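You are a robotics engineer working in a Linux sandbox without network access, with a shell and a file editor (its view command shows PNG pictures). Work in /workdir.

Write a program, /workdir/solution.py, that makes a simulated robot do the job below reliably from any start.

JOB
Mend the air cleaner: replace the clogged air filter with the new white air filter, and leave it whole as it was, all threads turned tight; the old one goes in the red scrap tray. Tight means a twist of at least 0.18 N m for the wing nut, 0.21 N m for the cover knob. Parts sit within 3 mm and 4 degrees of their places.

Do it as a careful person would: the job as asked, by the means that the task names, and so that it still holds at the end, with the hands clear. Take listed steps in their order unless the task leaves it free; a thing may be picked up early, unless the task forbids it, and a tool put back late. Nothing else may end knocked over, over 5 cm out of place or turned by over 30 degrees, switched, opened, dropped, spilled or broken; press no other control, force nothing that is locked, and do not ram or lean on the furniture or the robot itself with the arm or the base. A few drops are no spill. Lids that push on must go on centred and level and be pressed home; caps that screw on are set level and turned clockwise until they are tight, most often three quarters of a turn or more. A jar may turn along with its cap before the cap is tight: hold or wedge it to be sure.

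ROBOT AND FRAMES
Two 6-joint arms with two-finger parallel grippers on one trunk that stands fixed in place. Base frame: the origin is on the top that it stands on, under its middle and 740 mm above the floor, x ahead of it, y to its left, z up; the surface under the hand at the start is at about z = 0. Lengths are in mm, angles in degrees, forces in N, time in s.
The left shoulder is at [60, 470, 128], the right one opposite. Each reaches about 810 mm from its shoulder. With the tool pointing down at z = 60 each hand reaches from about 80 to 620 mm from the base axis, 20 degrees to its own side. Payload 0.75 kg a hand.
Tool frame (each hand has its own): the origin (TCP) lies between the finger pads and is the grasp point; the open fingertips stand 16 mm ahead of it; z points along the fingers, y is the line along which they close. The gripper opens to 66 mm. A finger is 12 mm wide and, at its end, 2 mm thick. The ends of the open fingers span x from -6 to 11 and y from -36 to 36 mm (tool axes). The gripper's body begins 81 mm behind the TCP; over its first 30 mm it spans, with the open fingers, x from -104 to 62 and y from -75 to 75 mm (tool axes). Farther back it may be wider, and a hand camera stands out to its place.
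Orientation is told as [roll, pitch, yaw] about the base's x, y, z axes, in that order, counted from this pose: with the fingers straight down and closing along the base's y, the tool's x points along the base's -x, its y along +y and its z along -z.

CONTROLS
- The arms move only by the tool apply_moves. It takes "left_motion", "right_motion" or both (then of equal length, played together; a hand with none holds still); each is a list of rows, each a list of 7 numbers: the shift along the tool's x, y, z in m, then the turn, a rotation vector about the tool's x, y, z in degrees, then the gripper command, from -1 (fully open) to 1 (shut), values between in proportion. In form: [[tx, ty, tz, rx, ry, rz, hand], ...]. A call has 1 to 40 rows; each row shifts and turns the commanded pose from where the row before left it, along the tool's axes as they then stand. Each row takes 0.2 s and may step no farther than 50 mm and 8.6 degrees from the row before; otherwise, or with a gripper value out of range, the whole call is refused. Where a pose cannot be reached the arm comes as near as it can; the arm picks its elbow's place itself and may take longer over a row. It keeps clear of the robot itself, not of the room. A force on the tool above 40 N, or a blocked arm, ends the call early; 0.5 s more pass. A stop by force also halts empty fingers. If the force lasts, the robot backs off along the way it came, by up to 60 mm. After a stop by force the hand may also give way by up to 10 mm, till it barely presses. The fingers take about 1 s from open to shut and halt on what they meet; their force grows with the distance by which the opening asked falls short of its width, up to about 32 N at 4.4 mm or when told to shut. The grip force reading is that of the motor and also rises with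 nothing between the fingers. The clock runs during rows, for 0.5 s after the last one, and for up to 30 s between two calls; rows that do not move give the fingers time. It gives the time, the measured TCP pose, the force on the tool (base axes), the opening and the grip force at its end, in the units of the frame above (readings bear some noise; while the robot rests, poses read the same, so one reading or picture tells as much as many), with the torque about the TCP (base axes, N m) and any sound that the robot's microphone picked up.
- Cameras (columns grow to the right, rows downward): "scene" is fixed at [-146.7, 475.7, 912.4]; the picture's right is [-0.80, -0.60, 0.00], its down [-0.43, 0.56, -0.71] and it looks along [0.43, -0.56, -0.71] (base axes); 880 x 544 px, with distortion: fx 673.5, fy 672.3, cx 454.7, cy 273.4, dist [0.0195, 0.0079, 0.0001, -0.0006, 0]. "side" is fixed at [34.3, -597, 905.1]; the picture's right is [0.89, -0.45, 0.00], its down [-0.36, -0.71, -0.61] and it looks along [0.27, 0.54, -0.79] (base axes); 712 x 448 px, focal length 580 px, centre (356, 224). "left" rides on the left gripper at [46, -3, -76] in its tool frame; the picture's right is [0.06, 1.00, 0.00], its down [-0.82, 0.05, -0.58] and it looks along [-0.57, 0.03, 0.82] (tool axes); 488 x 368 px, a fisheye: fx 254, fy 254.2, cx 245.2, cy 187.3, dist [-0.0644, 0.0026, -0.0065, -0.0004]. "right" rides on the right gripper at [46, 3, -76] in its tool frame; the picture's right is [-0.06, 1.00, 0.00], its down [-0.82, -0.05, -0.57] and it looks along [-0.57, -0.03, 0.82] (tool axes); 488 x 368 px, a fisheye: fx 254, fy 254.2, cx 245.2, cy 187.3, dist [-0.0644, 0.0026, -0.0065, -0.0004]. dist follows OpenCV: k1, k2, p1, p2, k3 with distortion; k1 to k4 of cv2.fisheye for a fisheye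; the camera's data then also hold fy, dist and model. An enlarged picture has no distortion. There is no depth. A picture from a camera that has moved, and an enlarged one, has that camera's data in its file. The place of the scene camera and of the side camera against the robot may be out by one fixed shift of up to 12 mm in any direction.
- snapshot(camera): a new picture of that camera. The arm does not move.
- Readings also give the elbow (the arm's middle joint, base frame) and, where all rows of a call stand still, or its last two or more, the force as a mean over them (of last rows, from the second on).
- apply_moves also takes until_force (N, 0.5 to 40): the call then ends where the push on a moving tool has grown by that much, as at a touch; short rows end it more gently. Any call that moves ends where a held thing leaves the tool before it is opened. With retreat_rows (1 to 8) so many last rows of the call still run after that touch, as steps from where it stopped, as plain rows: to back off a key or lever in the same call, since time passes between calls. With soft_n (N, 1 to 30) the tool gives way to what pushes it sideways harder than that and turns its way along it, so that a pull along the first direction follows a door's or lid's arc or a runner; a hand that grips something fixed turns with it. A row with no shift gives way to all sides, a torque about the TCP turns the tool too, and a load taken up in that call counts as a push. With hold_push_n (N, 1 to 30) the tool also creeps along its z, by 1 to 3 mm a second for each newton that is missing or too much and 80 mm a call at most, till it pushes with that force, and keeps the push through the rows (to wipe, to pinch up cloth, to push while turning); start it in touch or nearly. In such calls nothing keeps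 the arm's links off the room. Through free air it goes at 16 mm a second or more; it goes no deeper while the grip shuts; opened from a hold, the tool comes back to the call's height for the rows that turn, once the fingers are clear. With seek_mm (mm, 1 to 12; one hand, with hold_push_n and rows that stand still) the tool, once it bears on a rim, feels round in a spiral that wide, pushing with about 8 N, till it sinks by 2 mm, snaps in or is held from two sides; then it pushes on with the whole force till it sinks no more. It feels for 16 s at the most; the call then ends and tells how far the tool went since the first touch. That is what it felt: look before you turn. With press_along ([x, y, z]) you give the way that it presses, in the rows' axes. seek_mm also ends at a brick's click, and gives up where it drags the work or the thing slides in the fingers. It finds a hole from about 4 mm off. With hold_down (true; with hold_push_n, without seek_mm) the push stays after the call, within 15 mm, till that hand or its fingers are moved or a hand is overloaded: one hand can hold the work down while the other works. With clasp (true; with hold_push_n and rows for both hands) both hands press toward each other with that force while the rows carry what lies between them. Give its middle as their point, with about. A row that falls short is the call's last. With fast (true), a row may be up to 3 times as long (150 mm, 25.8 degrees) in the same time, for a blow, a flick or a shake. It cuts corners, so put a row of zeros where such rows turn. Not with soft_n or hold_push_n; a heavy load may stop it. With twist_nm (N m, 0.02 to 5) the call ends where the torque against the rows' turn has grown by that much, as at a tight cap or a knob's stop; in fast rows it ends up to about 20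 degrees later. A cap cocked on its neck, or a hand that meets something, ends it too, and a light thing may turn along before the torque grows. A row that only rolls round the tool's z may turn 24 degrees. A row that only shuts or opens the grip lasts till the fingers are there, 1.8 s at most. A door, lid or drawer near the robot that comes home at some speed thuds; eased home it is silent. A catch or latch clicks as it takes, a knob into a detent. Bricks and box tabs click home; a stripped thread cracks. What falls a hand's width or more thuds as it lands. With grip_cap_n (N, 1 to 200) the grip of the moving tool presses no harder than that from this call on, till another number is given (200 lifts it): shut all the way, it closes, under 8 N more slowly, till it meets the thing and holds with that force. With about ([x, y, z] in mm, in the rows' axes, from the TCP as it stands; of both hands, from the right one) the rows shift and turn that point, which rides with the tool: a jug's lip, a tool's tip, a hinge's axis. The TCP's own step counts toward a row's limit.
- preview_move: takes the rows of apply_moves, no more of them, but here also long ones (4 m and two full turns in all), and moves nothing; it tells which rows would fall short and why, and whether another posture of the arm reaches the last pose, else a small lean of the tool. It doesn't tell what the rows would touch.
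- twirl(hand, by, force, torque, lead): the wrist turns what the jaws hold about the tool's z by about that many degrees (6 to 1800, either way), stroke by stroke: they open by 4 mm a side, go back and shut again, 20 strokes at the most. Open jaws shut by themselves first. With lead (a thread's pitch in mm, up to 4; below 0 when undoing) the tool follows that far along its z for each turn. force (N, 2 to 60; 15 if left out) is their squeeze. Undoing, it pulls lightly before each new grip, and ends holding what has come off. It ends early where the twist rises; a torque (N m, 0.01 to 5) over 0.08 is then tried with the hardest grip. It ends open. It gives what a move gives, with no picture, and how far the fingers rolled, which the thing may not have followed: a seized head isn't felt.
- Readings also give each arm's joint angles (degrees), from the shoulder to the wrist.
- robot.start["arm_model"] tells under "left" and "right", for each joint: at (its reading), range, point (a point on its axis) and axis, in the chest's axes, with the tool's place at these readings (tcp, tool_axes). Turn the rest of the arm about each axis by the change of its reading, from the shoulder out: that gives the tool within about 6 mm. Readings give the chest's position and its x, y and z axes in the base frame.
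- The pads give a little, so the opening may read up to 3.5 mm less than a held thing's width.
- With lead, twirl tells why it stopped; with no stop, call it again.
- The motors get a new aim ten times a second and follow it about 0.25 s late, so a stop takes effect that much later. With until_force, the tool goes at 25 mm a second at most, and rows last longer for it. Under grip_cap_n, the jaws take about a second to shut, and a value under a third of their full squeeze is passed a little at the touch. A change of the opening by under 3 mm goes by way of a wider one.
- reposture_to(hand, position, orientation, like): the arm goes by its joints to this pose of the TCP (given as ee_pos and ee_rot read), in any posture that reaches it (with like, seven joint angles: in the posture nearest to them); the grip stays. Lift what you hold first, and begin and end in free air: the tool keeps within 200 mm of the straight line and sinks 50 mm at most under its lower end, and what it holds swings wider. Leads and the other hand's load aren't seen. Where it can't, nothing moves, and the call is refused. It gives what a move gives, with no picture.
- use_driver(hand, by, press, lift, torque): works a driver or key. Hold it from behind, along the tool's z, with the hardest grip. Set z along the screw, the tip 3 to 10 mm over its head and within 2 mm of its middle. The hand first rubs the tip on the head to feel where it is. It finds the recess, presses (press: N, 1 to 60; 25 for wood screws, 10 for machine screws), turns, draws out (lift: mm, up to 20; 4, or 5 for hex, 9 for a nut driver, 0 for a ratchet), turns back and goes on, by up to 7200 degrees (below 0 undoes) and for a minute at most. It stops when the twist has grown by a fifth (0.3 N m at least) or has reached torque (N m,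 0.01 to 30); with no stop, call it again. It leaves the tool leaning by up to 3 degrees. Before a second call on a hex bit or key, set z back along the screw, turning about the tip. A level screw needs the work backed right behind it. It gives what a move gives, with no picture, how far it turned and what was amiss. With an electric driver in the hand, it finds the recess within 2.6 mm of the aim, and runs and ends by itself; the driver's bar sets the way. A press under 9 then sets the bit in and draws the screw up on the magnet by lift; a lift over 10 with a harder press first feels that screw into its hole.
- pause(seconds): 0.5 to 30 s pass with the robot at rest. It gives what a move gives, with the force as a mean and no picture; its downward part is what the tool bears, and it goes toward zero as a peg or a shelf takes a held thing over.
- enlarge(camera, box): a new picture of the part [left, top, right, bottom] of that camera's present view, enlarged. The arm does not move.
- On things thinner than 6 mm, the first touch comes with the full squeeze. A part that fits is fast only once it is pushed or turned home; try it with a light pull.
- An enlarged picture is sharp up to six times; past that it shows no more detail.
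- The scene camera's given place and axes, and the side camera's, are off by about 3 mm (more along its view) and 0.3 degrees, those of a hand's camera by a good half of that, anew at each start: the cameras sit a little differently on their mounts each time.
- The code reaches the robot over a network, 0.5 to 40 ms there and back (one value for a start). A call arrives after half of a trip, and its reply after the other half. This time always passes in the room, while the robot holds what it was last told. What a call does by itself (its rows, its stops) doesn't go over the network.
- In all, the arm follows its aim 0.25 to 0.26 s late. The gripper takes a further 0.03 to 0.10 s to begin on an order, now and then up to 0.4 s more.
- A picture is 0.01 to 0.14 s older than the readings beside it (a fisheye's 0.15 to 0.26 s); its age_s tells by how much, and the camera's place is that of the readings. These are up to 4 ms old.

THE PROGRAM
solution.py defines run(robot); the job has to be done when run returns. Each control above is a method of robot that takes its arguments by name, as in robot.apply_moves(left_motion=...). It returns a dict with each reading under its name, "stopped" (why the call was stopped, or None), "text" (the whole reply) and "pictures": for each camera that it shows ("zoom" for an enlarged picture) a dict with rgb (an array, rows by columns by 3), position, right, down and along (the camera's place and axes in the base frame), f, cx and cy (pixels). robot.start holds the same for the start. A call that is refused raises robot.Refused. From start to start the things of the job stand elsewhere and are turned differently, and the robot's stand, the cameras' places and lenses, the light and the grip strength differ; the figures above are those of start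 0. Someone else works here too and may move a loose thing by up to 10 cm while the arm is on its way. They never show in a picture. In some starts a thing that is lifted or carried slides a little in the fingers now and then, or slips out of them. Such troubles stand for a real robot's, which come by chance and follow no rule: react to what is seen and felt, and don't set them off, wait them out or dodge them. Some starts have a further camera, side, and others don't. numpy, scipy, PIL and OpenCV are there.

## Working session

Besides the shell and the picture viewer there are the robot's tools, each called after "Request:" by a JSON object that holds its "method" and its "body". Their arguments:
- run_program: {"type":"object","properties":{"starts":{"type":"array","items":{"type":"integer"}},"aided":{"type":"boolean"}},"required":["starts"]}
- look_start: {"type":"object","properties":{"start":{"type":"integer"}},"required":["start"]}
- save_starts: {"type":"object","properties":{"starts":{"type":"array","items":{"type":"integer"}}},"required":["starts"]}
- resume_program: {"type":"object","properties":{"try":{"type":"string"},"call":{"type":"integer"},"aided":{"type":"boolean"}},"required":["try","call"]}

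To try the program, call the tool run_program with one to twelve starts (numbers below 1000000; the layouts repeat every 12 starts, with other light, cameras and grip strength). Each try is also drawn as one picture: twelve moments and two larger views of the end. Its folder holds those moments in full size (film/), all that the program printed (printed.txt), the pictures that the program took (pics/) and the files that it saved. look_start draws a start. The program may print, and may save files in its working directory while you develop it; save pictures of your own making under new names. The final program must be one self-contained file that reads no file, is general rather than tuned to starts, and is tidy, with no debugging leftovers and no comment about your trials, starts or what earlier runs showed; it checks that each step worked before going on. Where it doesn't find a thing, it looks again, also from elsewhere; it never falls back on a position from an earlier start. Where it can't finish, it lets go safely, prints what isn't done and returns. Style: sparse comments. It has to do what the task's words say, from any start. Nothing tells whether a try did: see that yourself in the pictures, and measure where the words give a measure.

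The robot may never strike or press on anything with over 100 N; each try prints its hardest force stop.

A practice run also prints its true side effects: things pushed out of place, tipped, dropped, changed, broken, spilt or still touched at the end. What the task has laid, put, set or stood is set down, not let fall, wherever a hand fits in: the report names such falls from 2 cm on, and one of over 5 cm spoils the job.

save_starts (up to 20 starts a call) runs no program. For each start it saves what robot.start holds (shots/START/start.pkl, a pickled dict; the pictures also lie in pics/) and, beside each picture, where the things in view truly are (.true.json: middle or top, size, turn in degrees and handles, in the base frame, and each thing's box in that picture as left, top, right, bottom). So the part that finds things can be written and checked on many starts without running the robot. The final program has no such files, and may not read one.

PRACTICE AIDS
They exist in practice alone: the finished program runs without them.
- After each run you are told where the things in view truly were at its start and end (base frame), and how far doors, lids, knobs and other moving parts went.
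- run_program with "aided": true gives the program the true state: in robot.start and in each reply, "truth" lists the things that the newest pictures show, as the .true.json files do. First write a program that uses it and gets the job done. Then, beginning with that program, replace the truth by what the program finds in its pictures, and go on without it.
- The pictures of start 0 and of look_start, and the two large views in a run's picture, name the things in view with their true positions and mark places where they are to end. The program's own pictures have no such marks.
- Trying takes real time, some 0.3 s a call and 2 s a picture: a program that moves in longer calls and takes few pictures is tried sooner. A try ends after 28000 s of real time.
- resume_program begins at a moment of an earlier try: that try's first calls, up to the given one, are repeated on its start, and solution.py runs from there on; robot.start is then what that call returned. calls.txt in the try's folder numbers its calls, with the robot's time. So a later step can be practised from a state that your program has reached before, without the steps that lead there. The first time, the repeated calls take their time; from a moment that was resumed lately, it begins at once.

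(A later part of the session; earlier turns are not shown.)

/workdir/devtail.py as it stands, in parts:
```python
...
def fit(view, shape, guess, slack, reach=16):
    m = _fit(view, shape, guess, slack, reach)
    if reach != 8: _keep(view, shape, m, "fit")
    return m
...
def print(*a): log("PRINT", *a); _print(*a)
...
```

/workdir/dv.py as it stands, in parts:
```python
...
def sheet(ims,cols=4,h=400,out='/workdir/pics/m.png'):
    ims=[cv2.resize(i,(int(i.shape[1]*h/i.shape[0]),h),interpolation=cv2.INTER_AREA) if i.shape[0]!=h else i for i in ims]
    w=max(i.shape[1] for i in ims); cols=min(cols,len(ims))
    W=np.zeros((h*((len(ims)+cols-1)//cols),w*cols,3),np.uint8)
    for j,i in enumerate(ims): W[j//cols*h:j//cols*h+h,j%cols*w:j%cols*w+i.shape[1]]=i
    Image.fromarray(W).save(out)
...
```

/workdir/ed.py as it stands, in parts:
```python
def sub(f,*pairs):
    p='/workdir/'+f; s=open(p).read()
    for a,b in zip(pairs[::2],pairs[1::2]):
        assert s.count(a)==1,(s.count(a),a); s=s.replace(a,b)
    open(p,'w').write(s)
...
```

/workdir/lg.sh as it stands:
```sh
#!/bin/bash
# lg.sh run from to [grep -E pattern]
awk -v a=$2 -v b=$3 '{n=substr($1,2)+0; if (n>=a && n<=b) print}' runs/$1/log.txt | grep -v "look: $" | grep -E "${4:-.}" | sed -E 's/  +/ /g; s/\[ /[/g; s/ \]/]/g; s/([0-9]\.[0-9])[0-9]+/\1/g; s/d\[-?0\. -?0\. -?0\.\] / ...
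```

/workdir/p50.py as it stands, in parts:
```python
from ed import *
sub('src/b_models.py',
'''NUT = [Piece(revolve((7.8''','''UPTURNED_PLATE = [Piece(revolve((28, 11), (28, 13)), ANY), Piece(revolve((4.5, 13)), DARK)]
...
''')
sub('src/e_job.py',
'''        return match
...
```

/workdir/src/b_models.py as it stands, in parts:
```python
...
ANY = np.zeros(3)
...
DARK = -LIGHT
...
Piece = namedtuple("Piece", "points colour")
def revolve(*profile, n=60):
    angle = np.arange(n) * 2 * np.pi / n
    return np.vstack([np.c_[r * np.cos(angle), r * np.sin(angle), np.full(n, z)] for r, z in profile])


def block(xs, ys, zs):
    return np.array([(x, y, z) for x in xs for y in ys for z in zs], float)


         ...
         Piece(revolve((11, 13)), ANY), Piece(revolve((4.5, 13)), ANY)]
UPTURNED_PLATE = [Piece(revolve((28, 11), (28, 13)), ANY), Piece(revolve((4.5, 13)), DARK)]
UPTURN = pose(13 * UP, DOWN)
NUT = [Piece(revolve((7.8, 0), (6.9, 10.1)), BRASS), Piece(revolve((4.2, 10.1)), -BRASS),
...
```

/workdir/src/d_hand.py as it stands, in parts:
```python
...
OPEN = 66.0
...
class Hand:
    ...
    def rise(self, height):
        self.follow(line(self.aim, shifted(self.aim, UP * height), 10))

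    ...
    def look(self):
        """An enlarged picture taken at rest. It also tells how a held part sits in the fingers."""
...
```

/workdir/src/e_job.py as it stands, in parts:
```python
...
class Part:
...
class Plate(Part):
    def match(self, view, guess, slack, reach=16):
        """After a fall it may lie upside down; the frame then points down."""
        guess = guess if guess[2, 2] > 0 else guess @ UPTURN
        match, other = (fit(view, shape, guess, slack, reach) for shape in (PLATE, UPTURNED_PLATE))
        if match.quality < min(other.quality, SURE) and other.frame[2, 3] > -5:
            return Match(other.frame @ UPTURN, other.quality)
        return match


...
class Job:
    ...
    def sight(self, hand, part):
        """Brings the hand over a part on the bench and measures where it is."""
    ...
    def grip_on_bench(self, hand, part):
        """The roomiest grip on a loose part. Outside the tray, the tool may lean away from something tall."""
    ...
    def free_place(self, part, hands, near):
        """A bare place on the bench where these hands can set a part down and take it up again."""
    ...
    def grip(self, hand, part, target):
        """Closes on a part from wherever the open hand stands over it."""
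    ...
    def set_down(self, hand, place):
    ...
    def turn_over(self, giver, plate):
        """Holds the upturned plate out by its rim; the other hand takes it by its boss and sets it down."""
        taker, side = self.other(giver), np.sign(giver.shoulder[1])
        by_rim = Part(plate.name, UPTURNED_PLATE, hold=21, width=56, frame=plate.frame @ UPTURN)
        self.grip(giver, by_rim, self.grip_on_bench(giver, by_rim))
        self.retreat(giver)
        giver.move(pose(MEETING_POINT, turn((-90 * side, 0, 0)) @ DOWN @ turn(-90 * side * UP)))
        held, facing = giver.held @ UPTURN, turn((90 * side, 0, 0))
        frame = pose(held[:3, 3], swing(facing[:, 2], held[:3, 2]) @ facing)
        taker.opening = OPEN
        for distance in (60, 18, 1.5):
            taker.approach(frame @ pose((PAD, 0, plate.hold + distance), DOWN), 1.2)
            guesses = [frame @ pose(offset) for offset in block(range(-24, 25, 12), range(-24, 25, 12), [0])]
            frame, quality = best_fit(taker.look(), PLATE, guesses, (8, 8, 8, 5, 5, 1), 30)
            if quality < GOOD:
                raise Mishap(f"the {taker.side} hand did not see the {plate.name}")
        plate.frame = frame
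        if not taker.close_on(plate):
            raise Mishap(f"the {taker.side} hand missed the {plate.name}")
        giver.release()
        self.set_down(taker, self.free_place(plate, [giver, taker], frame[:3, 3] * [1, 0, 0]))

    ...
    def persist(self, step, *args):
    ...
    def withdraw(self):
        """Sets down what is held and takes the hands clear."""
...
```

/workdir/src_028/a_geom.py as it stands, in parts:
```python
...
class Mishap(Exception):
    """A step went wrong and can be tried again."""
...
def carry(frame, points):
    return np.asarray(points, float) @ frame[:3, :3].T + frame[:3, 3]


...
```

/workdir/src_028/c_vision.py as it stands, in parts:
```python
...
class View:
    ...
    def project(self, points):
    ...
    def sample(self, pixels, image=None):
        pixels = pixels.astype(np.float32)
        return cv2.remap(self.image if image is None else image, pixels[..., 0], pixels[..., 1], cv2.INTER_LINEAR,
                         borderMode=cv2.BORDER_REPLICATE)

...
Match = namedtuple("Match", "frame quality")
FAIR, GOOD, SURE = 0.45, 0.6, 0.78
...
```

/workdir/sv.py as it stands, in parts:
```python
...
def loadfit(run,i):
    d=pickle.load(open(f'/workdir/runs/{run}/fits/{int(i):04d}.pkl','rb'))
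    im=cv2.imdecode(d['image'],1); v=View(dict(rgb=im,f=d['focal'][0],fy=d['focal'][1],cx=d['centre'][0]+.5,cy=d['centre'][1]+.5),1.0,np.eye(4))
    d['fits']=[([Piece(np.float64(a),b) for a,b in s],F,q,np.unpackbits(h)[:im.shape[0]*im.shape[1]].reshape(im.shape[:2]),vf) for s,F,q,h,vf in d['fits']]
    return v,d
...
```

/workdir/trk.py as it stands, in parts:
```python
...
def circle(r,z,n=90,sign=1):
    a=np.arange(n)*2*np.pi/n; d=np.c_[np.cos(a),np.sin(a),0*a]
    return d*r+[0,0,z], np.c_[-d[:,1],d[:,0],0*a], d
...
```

View /workdir/runs/029_start148/film.png

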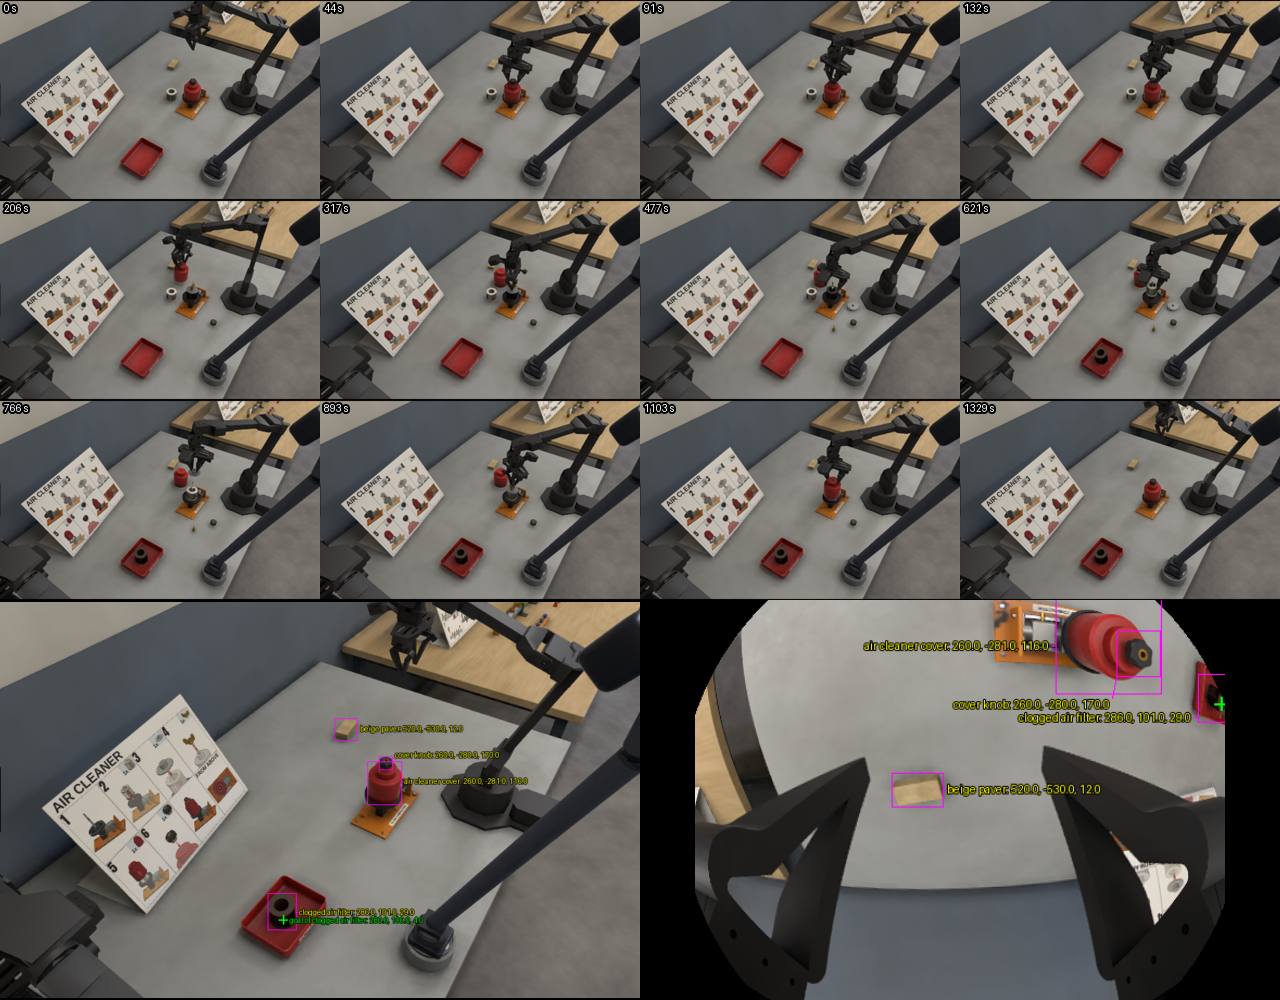

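```bash
cd /workdir && W=200 ./lg.sh 029_start148 466 548 | sed -E 's/\{.until_force.: np.float64//; s/the force on the tool changed by as much as was asked//' | head -95; ls runs/029_start148/fits | tr '\n' ' ' | cut -c1-600
```

```text
[466 639] r 2 d[3.0 2.0 -48.0] p[259.9,-285.5,226.6] q6 -48.1 F[0.1,0.8,-3.7] T-3 w66.0 
[467 641] r 5 r-103 p[259.7,-285.5,228.7] q6 -151.5 F[-1.5,-0.6,-3.1] T4 w66.0 
[468 642] r 4 d[-105.7 25.5 0.5] r-6 p[171.7,-342.1,231.7] q6 -150.8 F[2.6,2.8,3.0] T2 w66.0 
[469 644] r 4 d[-3.6 -6.5 118.3] p[167.8,-343.3,116.3] q6 -148.2 F[0.5,0.4,2.8] T-5 w66.0 
[470 646] r 9 d[-0.5 -2.1 38.8] (11.0)} p[168.3,-342.8,76.4] q6 -147.7 F[-0.8,-1.1,2.8] T-1 w66.0 
[470 646] feel: False z 79.3
[472 647] spot: filter plate [162.5 -354.9 14.0] tilt [0.2 0.3] yaw 3.5 q87 TRUE [166.0,-341.0] foot 0.0 yaw 57.0 tilt 180
[472 647] > turn_over right filter plate
[473 649] r 6 d[-0.4 -1.2 41.0] r2 p[170.0,-343.3,35.1] q6 -145.6 F[1.0,1.2,2.4] T-3 w66.0 
[474 650] r 5 d[0.1 0.4 1.9] p[168.4,-343.4,33.3] q6 -145.1 F[-1.0,0.3,3.3] T-8 w66.0 
[475 652] r 5 d[1.2 0.7 0.1] p[171.2,-343.4,34.5] q6 -146.3 F[-0.4,0.5,3.0] T-2 w66.0 
[476 653] r 5 d[-0.6 -0.0 0.9] p[168.9,-342.9,33.1] q6 -145.6 F[-0.2,0.8,3.2] T-6 w66.0 
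[477 655] r 5 d[0.7 0.9 0.0] p[169.6,-345.1,32.8] q6 -146.1 F[0.2,0.0,3.2] T-3 w66.0 
[477 655] approach: miss [0.7 1.3 0.3 -0.0 0.0 0.0] lag [1.1 -1.9 -1.9 -0.4 0.5 0.1]
[478 656] r 4 d[-0.1 -0.7 13.6] (8.0)} p[170.7,-344.7,20.3] q6 -145.9 F[0.2,0.5,3.7] T-7 w66.0 
[479 657] r 2 d[-0.0 -0.0 1.1] (8.0)} p[171.0,-344.3,18.4] q6 -145.9 F[1.2,0.8,2.3] T-5 w66.0 
[479 657] feel: False z 21.3
[480 659] r 1 p[171.0,-344.3,18.4] q6 -145.9 F[-2.7,-1.5,8.2] T-4 w52.6 
[480 659] > retreat right
[481 661] r 7 d[2.7 8.9 -157.7] p[169.9,-348.6,168.9] q6 -149.1 F[0.3,-0.2,-4.6] T-1 w52.6 
[482 663] r 7 r153 p[169.5,-347.4,171.4] q6 4.0 F[-0.4,-0.6,-2.9] T-2 w52.6 
[483 665] r 10 d[-67.1 -169.5 -141.1] r46 p[306.0,-461.6,323.4] q6 -0.1 F[-4.0,0.3,-5.2] T-6 w52.4 
[484 666] r 1 d[-3.9 3.1 -3.7] r1 p[310.0,-460.2,327.3] q6 1.2 F[-4.5,-0.6,-4.6] T-1 w52.4 
[485 670] r 19 d[81.1 331.1 248.0] r69 p[342.3,11.9,327.6] q6 71.5 F[-1.3,-1.7,0.5] T18 w52.4 
[486 676] l 24 d[-32.0 -246.4 225.6] p[332.0,87.5,334.8] q6 -22.8 F[0.9,0.5,2.9] T-8 w66.0 
[487 677] l 5 d[-1.9 3.5 0.4] r-1 p[335.1,86.9,331.7] q6 -23.6 F[0.7,-1.1,3.1] T15 w66.0 
[488 679] l 5 d[0.8 0.2 -0.0] p[334.1,87.8,331.0] q6 -23.2 F[0.5,-1.3,2.8] T15 w66.0 
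[488 679] approach: miss [-0.2 -0.8 0.3 -0.1 -0. -0.1] lag [-0.1 0.4 -6.5 -0.4 0.1 -0.4]
[491 682] l 7 d[-8.8 0.2 48.0] r1 p[342.0,40.1,329.2] q6 -14.9 F[0.9,1.0,2.3] T-24 w66.0 
[492 684] l 5 d[-1.3 -0.1 -0.3] p[343.7,40.1,326.5] q6 -14.1 F[3.0,-1.2,1.7] T-24 w66.0 
[493 686] l 5 d[0.3 -1.9 -0.5] p[344.7,40.5,324.5] q6 -14.7 F[5.1,-2.0,1.1] T-20 w66.0 
[494 687] l 5 d[0.9 -3.4 -0.4] p[343.1,39.2,329.6] q6 -14.3 F[3.4,-2.8,1.1] T-13 w66.0 
[494 687] approach: miss [0.2 1.3 -0.2 -0.0 0.0 0.1] lag [0.0 2.2 -1.0 -0.6 -0.3 0.0]
[497 691] l 5 d[-1.7 -1.2 14.4] p[344.3,25.9,333.5] q6 -14.6 F[0.0,1.1,2.0] T-27 w66.0 
[498 692] l 5 d[-0.9 4.0 1.4] p[345.2,25.0,331.1] q6 -14.5 F[0.6,1.1,2.1] T-20 w66.0 
[498 692] approach: miss [0.0 -0.0 -1.7 0.1 0.2 -0.0] lag [0.9 1.2 -6.4 -0.1 0.1 -0.1]
[501 696] l 1 p[345.1,24.8,329.6] q6 -14.3 F[-1.2,2.5,1.3] T-17 w20.9 
[502 696] r 1 p[345.6,12.8,324.6] q6 71.4 F[-0.1,-0.9,0.5] T-13 w66.0 
[502 696] free_place: [200. -70. 0.]
[502 696] > set_down left 
[502 696] > retreat right
[503 698] r 6 d[0. 0. -60.] p[349.8,-41.9,323.9] q6 70.5 F[5.8,5.9,-0.4] T-23 w66.0 
[504 702] r 18 d[-71.9 -273.8 -236.2] r-69 p[314.0,-456.2,327.7] q6 2.0 F[4.9,-0.3,4.7] T2 w66.0 
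[505 703] r 1 p[314.0,-456.6,327.3] q6 2.0 F[5.3,1.2,4.4] T2 w66.0 
[506 705] l 7 d[0. 0. -60.] p[347.6,81.0,326.2] q6 -14.2 F[5.9,-4.2,-1.1] T23 w20.9 
[507 709] l 16 d[37.8 252.9 -245.1] r1 p[301.1,468.8,324.3] q6 -0.2 F[2.0,-0.4,-0.5] T-2 w20.9 
[508 710] l 1 r15 p[300.8,470.4,324.3] q6 -15.2 F[3.1,-0.1,0.1] T-1 w20.9 
[509 715] l 23 d[-316.7 -391.0 111.4] r74 p[197.8,-73.3,294.3] q6 -14.5 F[-3.2,10.0,-0.4] T4 w20.5 
[510 717] l 7 d[39.5 -7.2 169.1] p[202.5,-70.3,121.3] q6 -15.1 F[-1.6,6.9,0.7] T2 w20.5 
[511 720] l 12 d[0.8 0.3 53.7] (17.8)} p[202.9,-68.1,62.6] q6 -15.1 F[2.0,-6.0,2.1] T-3 w20.5 
[511 720] feel: False z 62.6 foot 41.9
[513 721] look: in hand [1.8 -0.2 21.0] tilt [-0.2 0.0] yaw -179.7 q93 TRUE [206.0,-60.0] foot 43.0 yaw 147.0 tilt 3
[514 722] l 5 d[0.1 0.4 22.7] p[204.0,-68.9,44.7] q6 -14.7 F[-0.9,4.3,0.8] T-2 w20.5 
[515 724] l 5 d[-2.8 -4.2 1.7] p[198.2,-73.6,43.7] q6 -14.0 F[-0.3,-1.3,1.6] T-2 w20.5 
[515 724] approach: miss [1.5 1.7 -0.6 0.7 -0.0 0.0] lag [-0.4 1.1 -2.8 -0.4 0.1 -0.1]
[516 726] l 12 d[0.6 0.1 50.] (8.2)} p[198.6,-75.9,17.2] q6 -14.2 F[1.0,-5.3,3.0] T0 w20.0 STOP10 
[517 728] l 6 d[0.3 0.0 23.5] (7.0)} p[198.8,-77.0,17.3] q6 -14.1 F[-1.1,5.1,0.2] T-5 w19.8 STOP3 
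[517 728] feel: True z 17.3 foot -3.8
[518 728] l 1 p[198.6,-76.6,17.1] q6 -14.1 F[2.9,-6.7,1.8] T-2 w39.6 
[519 730] l 4 d[-0.5 -0.1 -38.5] p[197.3,-72.0,41.7] q6 -14.2 F[0.9,-2.4,-4.6] T-2 w39.6 
[519 730] > sight right filter plate
[519 730] > retreat left
[520 732] l 7 d[-41.1 7.8 -236.4] p[194.0,-71.2,283.4] q6 -14.0 F[0.7,-2.3,-2.0] T1 w39.6 
[521 732] l 1 r-15 p[194.2,-69.8,291.0] q6 0.6 F[-0.3,3.7,-4.8] T1 w39.6 
[522 736] l 16 d[228.1 444.9 -127.7] r-74 p[294.1,471.7,321.3] q6 -1.7 F[-3.5,-1.3,-4.7] T-2 w39.6 
[523 737] l 1 d[-5.9 -1.5 -8.7] p[301.7,471.5,328.9] q6 -0.7 F[-4.1,0.5,-4.5] T-1 w39.6 
[524 739] r 7 r141 p[313.2,-457.1,327.1] q6 142.9 F[-0.8,0.1,-0.9] T-3 w66.0 
[525 742] r 12 d[322.7 -209.9 37.1] r-66 p[215.2,-62.2,268.5] q6 143.2 F[-2.7,-9.9,-5.4] T0 w66.0 
[526 744] r 5 d[6.4 -10.7 155.0] r-1 p[213.2,-64.4,118.7] q6 143.4 F[0.3,0.9,1.7] T1 w66.0 
[527 747] r 13 d[2.7 -1.3 56.6] (11.0)} p[211.7,-67.1,59.9] q6 143.7 F[-0.5,2.1,3.2] T1 w66.0 
[527 747] feel: False z 62.8
[529 748] spot: filter plate [196.8 -78.1 -1.1] tilt [-0.4 -0.5] yaw -90.0 q89 TRUE [202.0,-68.0] foot 0.0 yaw 157.0 tilt 0
[530 750] r 5 d[-0.0 -3.4 25.3] p[208.2,-68.7,35.3] q6 144.2 F[0.7,1.0,2.6] T-3 w40.0 
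[531 751] r 5 d[1.0 -1.0 4.2] p[206.0,-70.1,29.5] q6 144.8 F[-1.0,-3.3,1.9] T-1 w40.0 
[532 753] r 5 d[0.7 0.9 -1.0] p[206.6,-66.4,30.6] q6 145.0 F[0.7,2.0,1.7] T-6 w40.0 
[533 754] r 5 d[-1.3 -0.1 -0.2] p[207.7,-67.8,29.5] q6 144.9 F[1.4,2.9,0.4] T-3 w40.0 
[533 754] approach: miss [-0.7 -0.5 1.4 -0.0 -0. 0.0] lag [-1.8 -2.5 -1.3 0.0 0.0 0.4]
[534 756] r 4 d[0.6 -0.3 13.9] (8.0)} p[207.9,-68.4,18.3] q6 144.9 F[0.5,1.1,2.6] T-4 w40.0 
[535 756] r 2 d[0.1 -0.0 2.8] (8.0)} p[208.2,-67.8,15.8] q6 144.9 F[0.1,1.8,6.8] T-6 w39.8 
[535 756] feel: False z 18.7
[536 758] r 1 p[209.1,-67.8,15.9] q6 145.0 F[-0.7,-0.4,7.5] T-3 w20.2 
[537 759] r 3 d[-0.9 0.4 -19.9] p[207.1,-74.0,20.0] q6 144.9 F[-0.1,0.3,-5.4] T3 w20.2 
[537 759] > put_on filter plate
[538 761] r 9 d[-18.6 1.4 -212.7] p[206.8,-74.5,238.1] q6 142.8 F[-0.5,-1.7,-3.2] T1 w20.2 
[539 764] r 9 r-192 p[207.8,-74.4,239.7] q6 -48.8 F[-0.1,1.8,-0.1] T2 w20.2 
[540 766] r 9 d[211.2 10.8 13.2] r27 p[263.4,-280.3,242.7] q6 -47.5 F[2.5,3.9,3.2] T-2 w20.2 
[541 767] r 2 d[-1.0 1.3 28.1] p[261.6,-283.0,215.0] q6 -47.6 F[4.0,5.5,1.3] T2 w20.2 
[543 768] look: in hand [1.1 0.6 19.5] tilt [0.7 0.1] yaw -165.2 q88 TRUE [256.0,-282.0] foot 198.0 yaw -30.0 tilt 0
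[543 768] observe: err [-9.6 -11.5 3.1 2.3 2.1 -2.6] q95 held [-3.8 -2.0 198.2] tilt [0.0 0.5] yaw 75.5
[544 770] r 5 d[0.4 -1.2 18.6] p[263.8,-283.9,199.1] q6 -47.8 F[2.3,3.1,1.8] T-2 w20.2 
[545 771] r 5 d[-2.8 -1.5 3.1] p[263.7,-280.9,198.4] q6 -47.3 F[0.3,0.4,2.0] T-5 w20.2 
[546 773] r 5 d[0.0 -1.1 1.7] p[265.2,-280.1,196.2] q6 -47.3 F[1.1,0.7,2.7] T-2 w20.2 
[547 774] r 5 d[0.6 -0.0 0.2] p[265.9,-281.4,196.4] q6 -47.5 F[0.5,0.3,2.2] T-1 w20.2 
[547 774] approach: miss [-0.5 0.2 -0.4 -0. 0.0 0.0] lag [0.4 -0.6 -2.7 -0.4 -0.0 0.6]
0323.pkl 0329.pkl 0330.pkl 0331.pkl 0333.pkl 0339.pkl 0345.pkl 0365.pkl 0381.pkl 0393.pkl 0401.pkl 0413.pkl 0420.pkl 0429.pkl 0444.pkl 0449.pkl 0458.pkl 0465.pkl 0472.pkl 0490.pkl 0496.pkl 0500.pkl 0513.pkl 0529.pkl 0543.pkl 0549.pkl 0556.pkl 0562.pkl 0569.pkl 0576.pkl 0582.pkl 0593.pkl 0601.pkl 0606.pkl 0613.pkl 0625.pkl 0637.pkl 0647.pkl 0659.pkl 0671.pkl 0681.pkl 0691.pkl 0703.pkl 0711.pkl 0720.pkl 0732.pkl 0747.pkl 0753.pkl 0764.pkl 0773.pkl 0782.pkl 0788.pkl 0795.pkl 0802.pkl 0815.pkl 0823.pkl 0828.pkl 0837.pkl 0845.pkl 0853.pkl 0865.pkl 0876.pkl 0885.pkl 0896.pkl 0913.pkl 0923.pkl 0930.p
```

```bash
cd /workdir && python3 sv.py h450 029_start148 472 490 496 500
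```

```text
(no output)
```

View /workdir/pics/m.png

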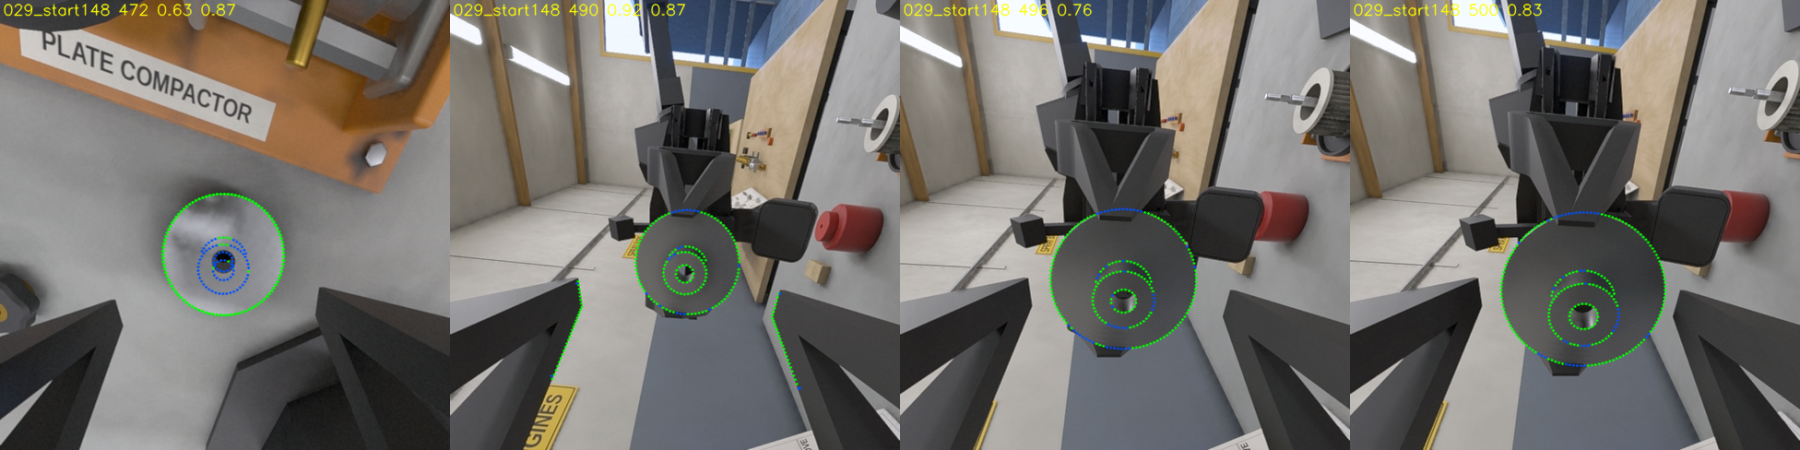

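```bash
cd /workdir && python3 - <<'E'
from ed import *
sub('src/e_job.py','''            if quality < GOOD:
                raise Mishap(f"the {taker.side}''','''            if quality < FAIR:
                raise Mishap(f"the {taker.side}''')
E
cat > x10.py <<'E'
def experiment(robot):
    j = Job(robot); l, r = j.hands
    r.opening = OPEN; j.sight(r, j.plate)
    rim = Part("filter plate", UPTURNED_PLATE, hold=21, width=56, frame=j.plate.frame @ UPTURN)
    j.grip(r, rim, j.grip_on_bench(r, rim)); r.rise(20)
    j.set_down(r, j.free_place(rim, [l, r], np.array([250, 0, 0.])))
    j.plate.frame = rim.frame @ UPTURN
    real = globals()["best_fit"]; n = [0]
    def once(view, shape, guesses, slack, reach=16):
        m = real(view, shape, guesses, slack, reach)
        if reach == 30:
            n[0] += 1
            if n[0] == 2: return Match(m.frame, 0.1)
        return m
    globals()["best_fit"] = once
    j.persist(j.pick_up, l, j.plate)
    l.look()
    j.withdraw()
E
ls runs/029_start148/states; sed -n '1p;147,149p;464,466p' runs/029_start148/calls.txt; wc -l runs/029_start148/calls.txt; python3 build.py runs/029_start148/states/0465.z x10.py
```

```text
0317.z
0339.z
0420.z
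0465.z
0576.z
0747.z
0795.z
0913.z
1 0.3 s snapshot
147 209.2 s apply_moves
148 210.3 s apply_moves
149 211.3 s apply_moves
464 638.2 s pause
465 638.2 s enlarge
466 639.2 s apply_moves
934 runs/029_start148/calls.txt
```

Request:
{"method": "resume_program", "body": {"try": "029_start148", "call": 465, "aided": true}}

```text
start 148: the program ran to its end; ended at 907 s after 162 calls; force stops 0; side effects: none; picture: runs/030_start148/film.png
truly, at the start (base frame, mm): white air filter middle [378.0, -284.0, 25.0], turned -173.0 degrees; air cleaner cover middle [260.0, -280.0, 116.0], turned -90.0 degrees; cover knob middle [260.0, -280.0, 170.0], turned -90.0 degrees; red scrap tray top [280.0, 100.0, 4.0], turned -90.0 degrees; beige paver middle [520.0, -530.0, 12.0], turned -82.0 degrees
truly, at the end (base frame, mm): white air filter middle [260.0, -280.0, 97.0], turned -73.0 degrees; filter plate middle [154.0, -24.0, 7.0], turned -79.0 degrees; air cleaner cover middle [401.0, -416.0, 44.0], turned -172.0 degrees; wing nut middle [175.0, -156.0, 9.0], turned -61.0 degrees; cover knob middle [115.0, -240.0, 11.0], turned 164.0 degrees; clogged air filter middle [287.0, 100.0, 29.0], turned -133.0 degrees; red scrap tray top [280.0, 100.0, 4.0], turned -90.0 degrees; beige paver middle [520.0, -530.0, 12.0], turned -82.0 degrees
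Trying again: the right hand did not see the filter plate
calls 627 t 907.1 cpu 5
```

```bash
cd /workdir && W=170 ./lg.sh 030_start148 465 700 "> |PRINT|NOTE|spot|look|free_place|STOP|stopped|feel| w(5[0-9]|2[01])\.[0-9] *$" | grep -v " [lr] [0-9]* d\[" | sed -E 's/\{.until_force.: np.float64//' | head -80; python3 sv.py h300 c6 030_start148 $(ls runs/030_start148/fits | sed 's/.pkl//' | awk '$1>490' | head -12)
```

```text
[465 0] > sight right filter plate
[470 646] feel: False z 79.2
[472 647] spot: filter plate [162.3 -354.9 13.9] tilt [0.2 0.1] yaw 6.9 q86 TRUE [166.0,-341.0] foot 0.0 yaw 57.0 tilt 180
[479 657] feel: False z 21.3
[480 658] r 1 p[171.5,-344.4,18.3] q6 -149.7 F[-2.7,-2.2,7.4] T-2 w52.4 
[481 660] free_place: [150. -30. 0.]
[481 660] > set_down right 
[485 669] feel: False z 69.8 foot 49.5
[487 670] look: in hand [-1.0 -0. 19.3] tilt [1.0 0.8] yaw -167.3 q75 (wide) TRUE [156.0,-20.0] foot 50.0 yaw 81.0 tilt 178
[491 677] feel: True z 19.1 foot -0.2
[493 679] > pick_up left filter plate
[493 679] > sight left filter plate
[493 679] > retreat right
[502 696] feel: False z 78.8
[504 698] spot: filter plate [155.7 -27.9 10.4] tilt [2.3 -0.2] yaw 29.9 q87 TRUE [156.0,-20.0] foot 0.0 yaw 78.0 tilt 180
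[504 698] > turn_over left filter plate
[511 708] feel: False z 18.7
[512 709] l 1 p[154.9,-30.5,18.2] q6 -26.0 F[0.5,-3.4,9.3] T0 w52.1 
[512 709] > retreat left
[514 713] l 2 r-26 p[151.8,-33.9,292.2] q6 0.2 F[1.8,-11.9,6.0] T2 w52.1 
[527 740] PRINT Trying again: the right hand did not see the filter plate
[527 740] free_place: [430. 170. 0.]
[527 740] > set_down left 
[527 740] > retreat right
[533 754] l 6 r126 p[302.3,470.6,330.4] q6 -125.0 F[3.7,-0.5,1.8] T2 w52.1 
[536 763] feel: False z 70.0 foot 49.3
[538 764] look: in hand [1.5 1.8 21.1] tilt [1.9 -1.6] yaw -134.9 q83 TRUE [429.0,174.0] foot 49.0 yaw 16.0 tilt 177
[541 769] feel: True z 19.7 foot -1.4
[543 771] > pick_up left filter plate
[543 771] > sight left filter plate
[546 773] spot: filter plate [433.6 169.9 11.2] tilt [2.5 0.5] yaw -28.5 q87 TRUE [431.0,174.0] foot 0.0 yaw 17.0 tilt 180
[546 773] > turn_over left filter plate
[552 782] feel: False z 19.0
[553 783] l 1 p[432.1,168.7,18.6] q6 -139.5 F[-2.0,1.8,4.9] T-3 w54.6 
[553 783] > retreat left
[555 788] l 7 r-139 p[428.2,167.4,301.2] q6 -0.3 F[-8.7,6.3,-8.1] T2 w54.6 
[573 820] r 1 p[333.1,-11.6,332.2] q6 -15.2 F[0.6,0.2,1.9] T-17 w20.7 
[574 821] free_place: [160. -40. 0.]
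[574 821] > set_down right 
[574 821] > retreat left
[580 836] r 7 r-152 p[313.9,-458.1,322.1] q6 -150.6 F[3.8,-0.3,0.8] T1 w20.7 
[583 845] feel: False z 71.4 foot 50.7
[585 846] look: in hand [2.6 0.2 21.0] tilt [-0.5 0.1] yaw -179.5 q83 TRUE [167.0,-27.0] foot 51.0 yaw -58.0 tilt 1
[589 852] feel: True z 20.0 foot -1.0
[591 855] > sight left filter plate
[591 855] > retreat right
[599 872] feel: False z 63.6
[601 873] spot: filter plate [165.3 -38.1 -3.2] tilt [-2.2 1.0] yaw -135.0 q92 TRUE [166.0,-30.0] foot 0.0 yaw -65.0 tilt 0
[609 884] feel: False z 16.8
[610 885] l 1 p[164.1,-42.1,16.6] q6 -26.3 F[-0.5,1.1,7.3] T-1 w20.9 
[613 888] look: in hand [3.2 2.0 19.5] tilt [1.0 -1.3] yaw -149.9 q92 TRUE [167.0,-27.0] foot 3.0 yaw -63.0 tilt 2
[613 888] > withdraw
[613 888] free_place: [150. -30. 0.]
[613 888] > set_down left 
[616 890] look: in hand [3.2 1.9 19.6] tilt [0.9 -1.3] yaw -150.9 q94 TRUE [150.0,-20.0] foot 34.0 yaw -78.0 tilt 3
[620 896] feel: True z 17.3 foot -2.4
[622 899] > retreat left
[626 906] > retreat right
```

View /workdir/pics/m.png

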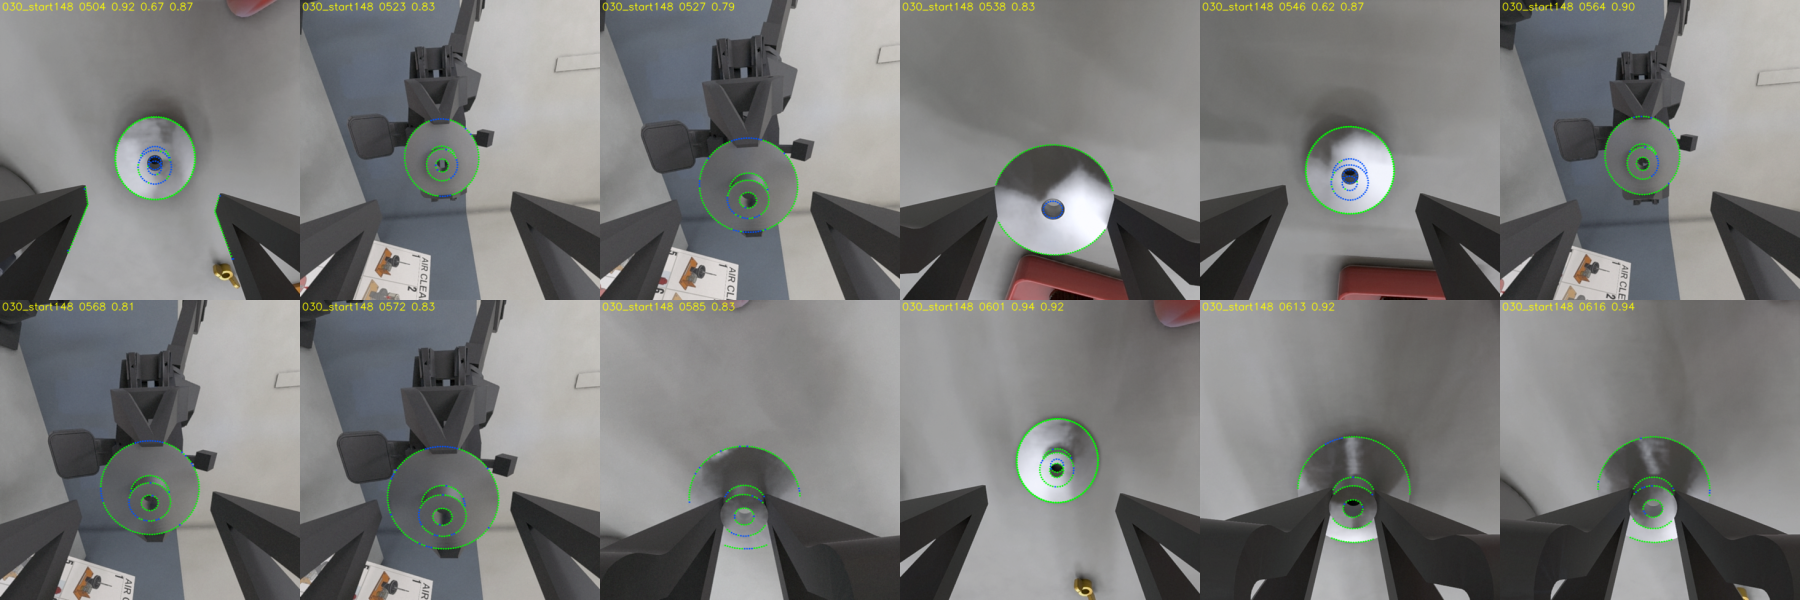

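```bash
cd /workdir && cat > t41.py <<'E'
from sv import *
for run,i in (('030_start148',504),('030_start148',538),('030_start148',546),('029_start148',472),('029_start148',339),('029_start148',333)):
    v,d=loadfit(run,i)
    s,F,q,h,vf=[f for f in d['fits'] if len(f[0])==2][-1]; v.hidden=h; v.frame=vf
    print(run,i,round(q,2),[(r,round(fit(v,[Piece(revolve((28,11),(28,13)),ANY),Piece(revolve((r,13)),ANY)],F,(8,8,4,2,2,10)).quality,2)) for r in (3.2,3.4,3.6,3.8,4,4.2,4.5)])
E
python3 t41.py
```

```text
030_start148 504 0.87 [(3.2, np.float64(0.92)), (3.4, np.float64(0.91)), (3.6, np.float64(0.9)), (3.8, np.float64(0.91)), (4, np.float64(0.9)), (4.2, np.float64(0.87)), (4.5, np.float64(0.87))]
030_start148 538 0.83 [(3.2, np.float64(0.92)), (3.4, np.float64(0.91)), (3.6, np.float64(0.89)), (3.8, np.float64(0.9)), (4, np.float64(0.88)), (4.2, np.float64(0.87)), (4.5, np.float64(0.86))]
030_start148 546 0.87 [(3.2, np.float64(0.91)), (3.4, np.float64(0.93)), (3.6, np.float64(0.92)), (3.8, np.float64(0.92)), (4, np.float64(0.91)), (4.2, np.float64(0.88)), (4.5, np.float64(0.87))]
029_start148 472 0.87 [(3.2, np.float64(0.9)), (3.4, np.float64(0.91)), (3.6, np.float64(0.89)), (3.8, np.float64(0.89)), (4, np.float64(0.9)), (4.2, np.float64(0.87)), (4.5, np.float64(0.87))]
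029_start148 339 0.87 [(3.2, np.float64(0.93)), (3.4, np.float64(0.91)), (3.6, np.float64(0.91)), (3.8, np.float64(0.9)), (4, np.float64(0.9)), (4.2, np.float64(0.87)), (4.5, np.float64(0.87))]
029_start148 333 0.89 [(3.2, np.float64(0.91)), (3.4, np.float64(0.91)), (3.6, np.float64(0.93)), (3.8, np.float64(0.93)), (4, np.float64(0.91)), (4.2, np.float64(0.9)), (4.5, np.float64(0.91))]
```

```bash
cd /workdir && cat > t41.py <<'E'
from sv import *
ims=[]
for run,i in (('030_start148',504),('030_start148',538),('030_start148',546),('029_start148',472)):
    v,d=loadfit(run,i)
    s,F,q,h,vf=[f for f in d['fits'] if len(f[0])==2][-1]; v.hidden=h; v.frame=vf
    g=block(np.arange(-10,10,.05),np.arange(-10,10,.05),[13]).reshape(400,400,3)
    im=np.uint8(np.clip(v.sample(v.project(carry(F,g))),0,255)).copy()
    for r in (3,4,5,6): cv2.circle(im,(200,200),r*20,(255,0,0),1)
    ims.append(im)
sheet(ims,4,400)
E
python3 t41.py
```

```text
(no output)
```

View /workdir/pics/m.png

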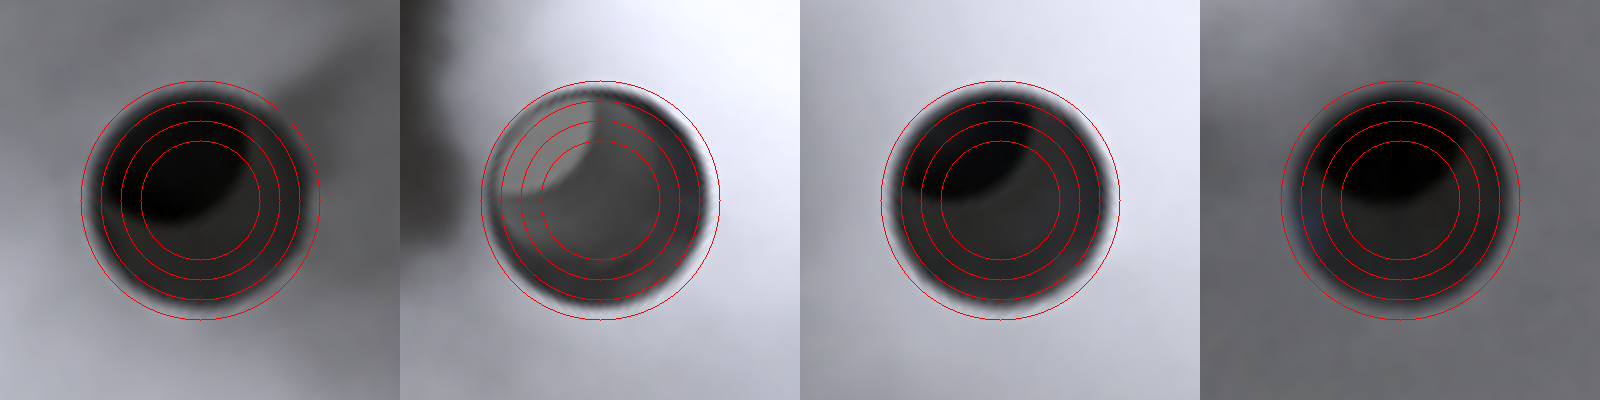

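```bash
cd /workdir && python3 - <<'E'
from ed import *
sub('src/b_models.py','Piece(revolve((4.5, 13)), DARK)]\nUPTURN','Piece(revolve((5.5, 13)), DARK)]\nUPTURN')
sub('src/e_job.py','other.frame[2, 3] > -5','other.frame[2, 3] > -8')
E
python3 build.py
```

```text
(no output)
```

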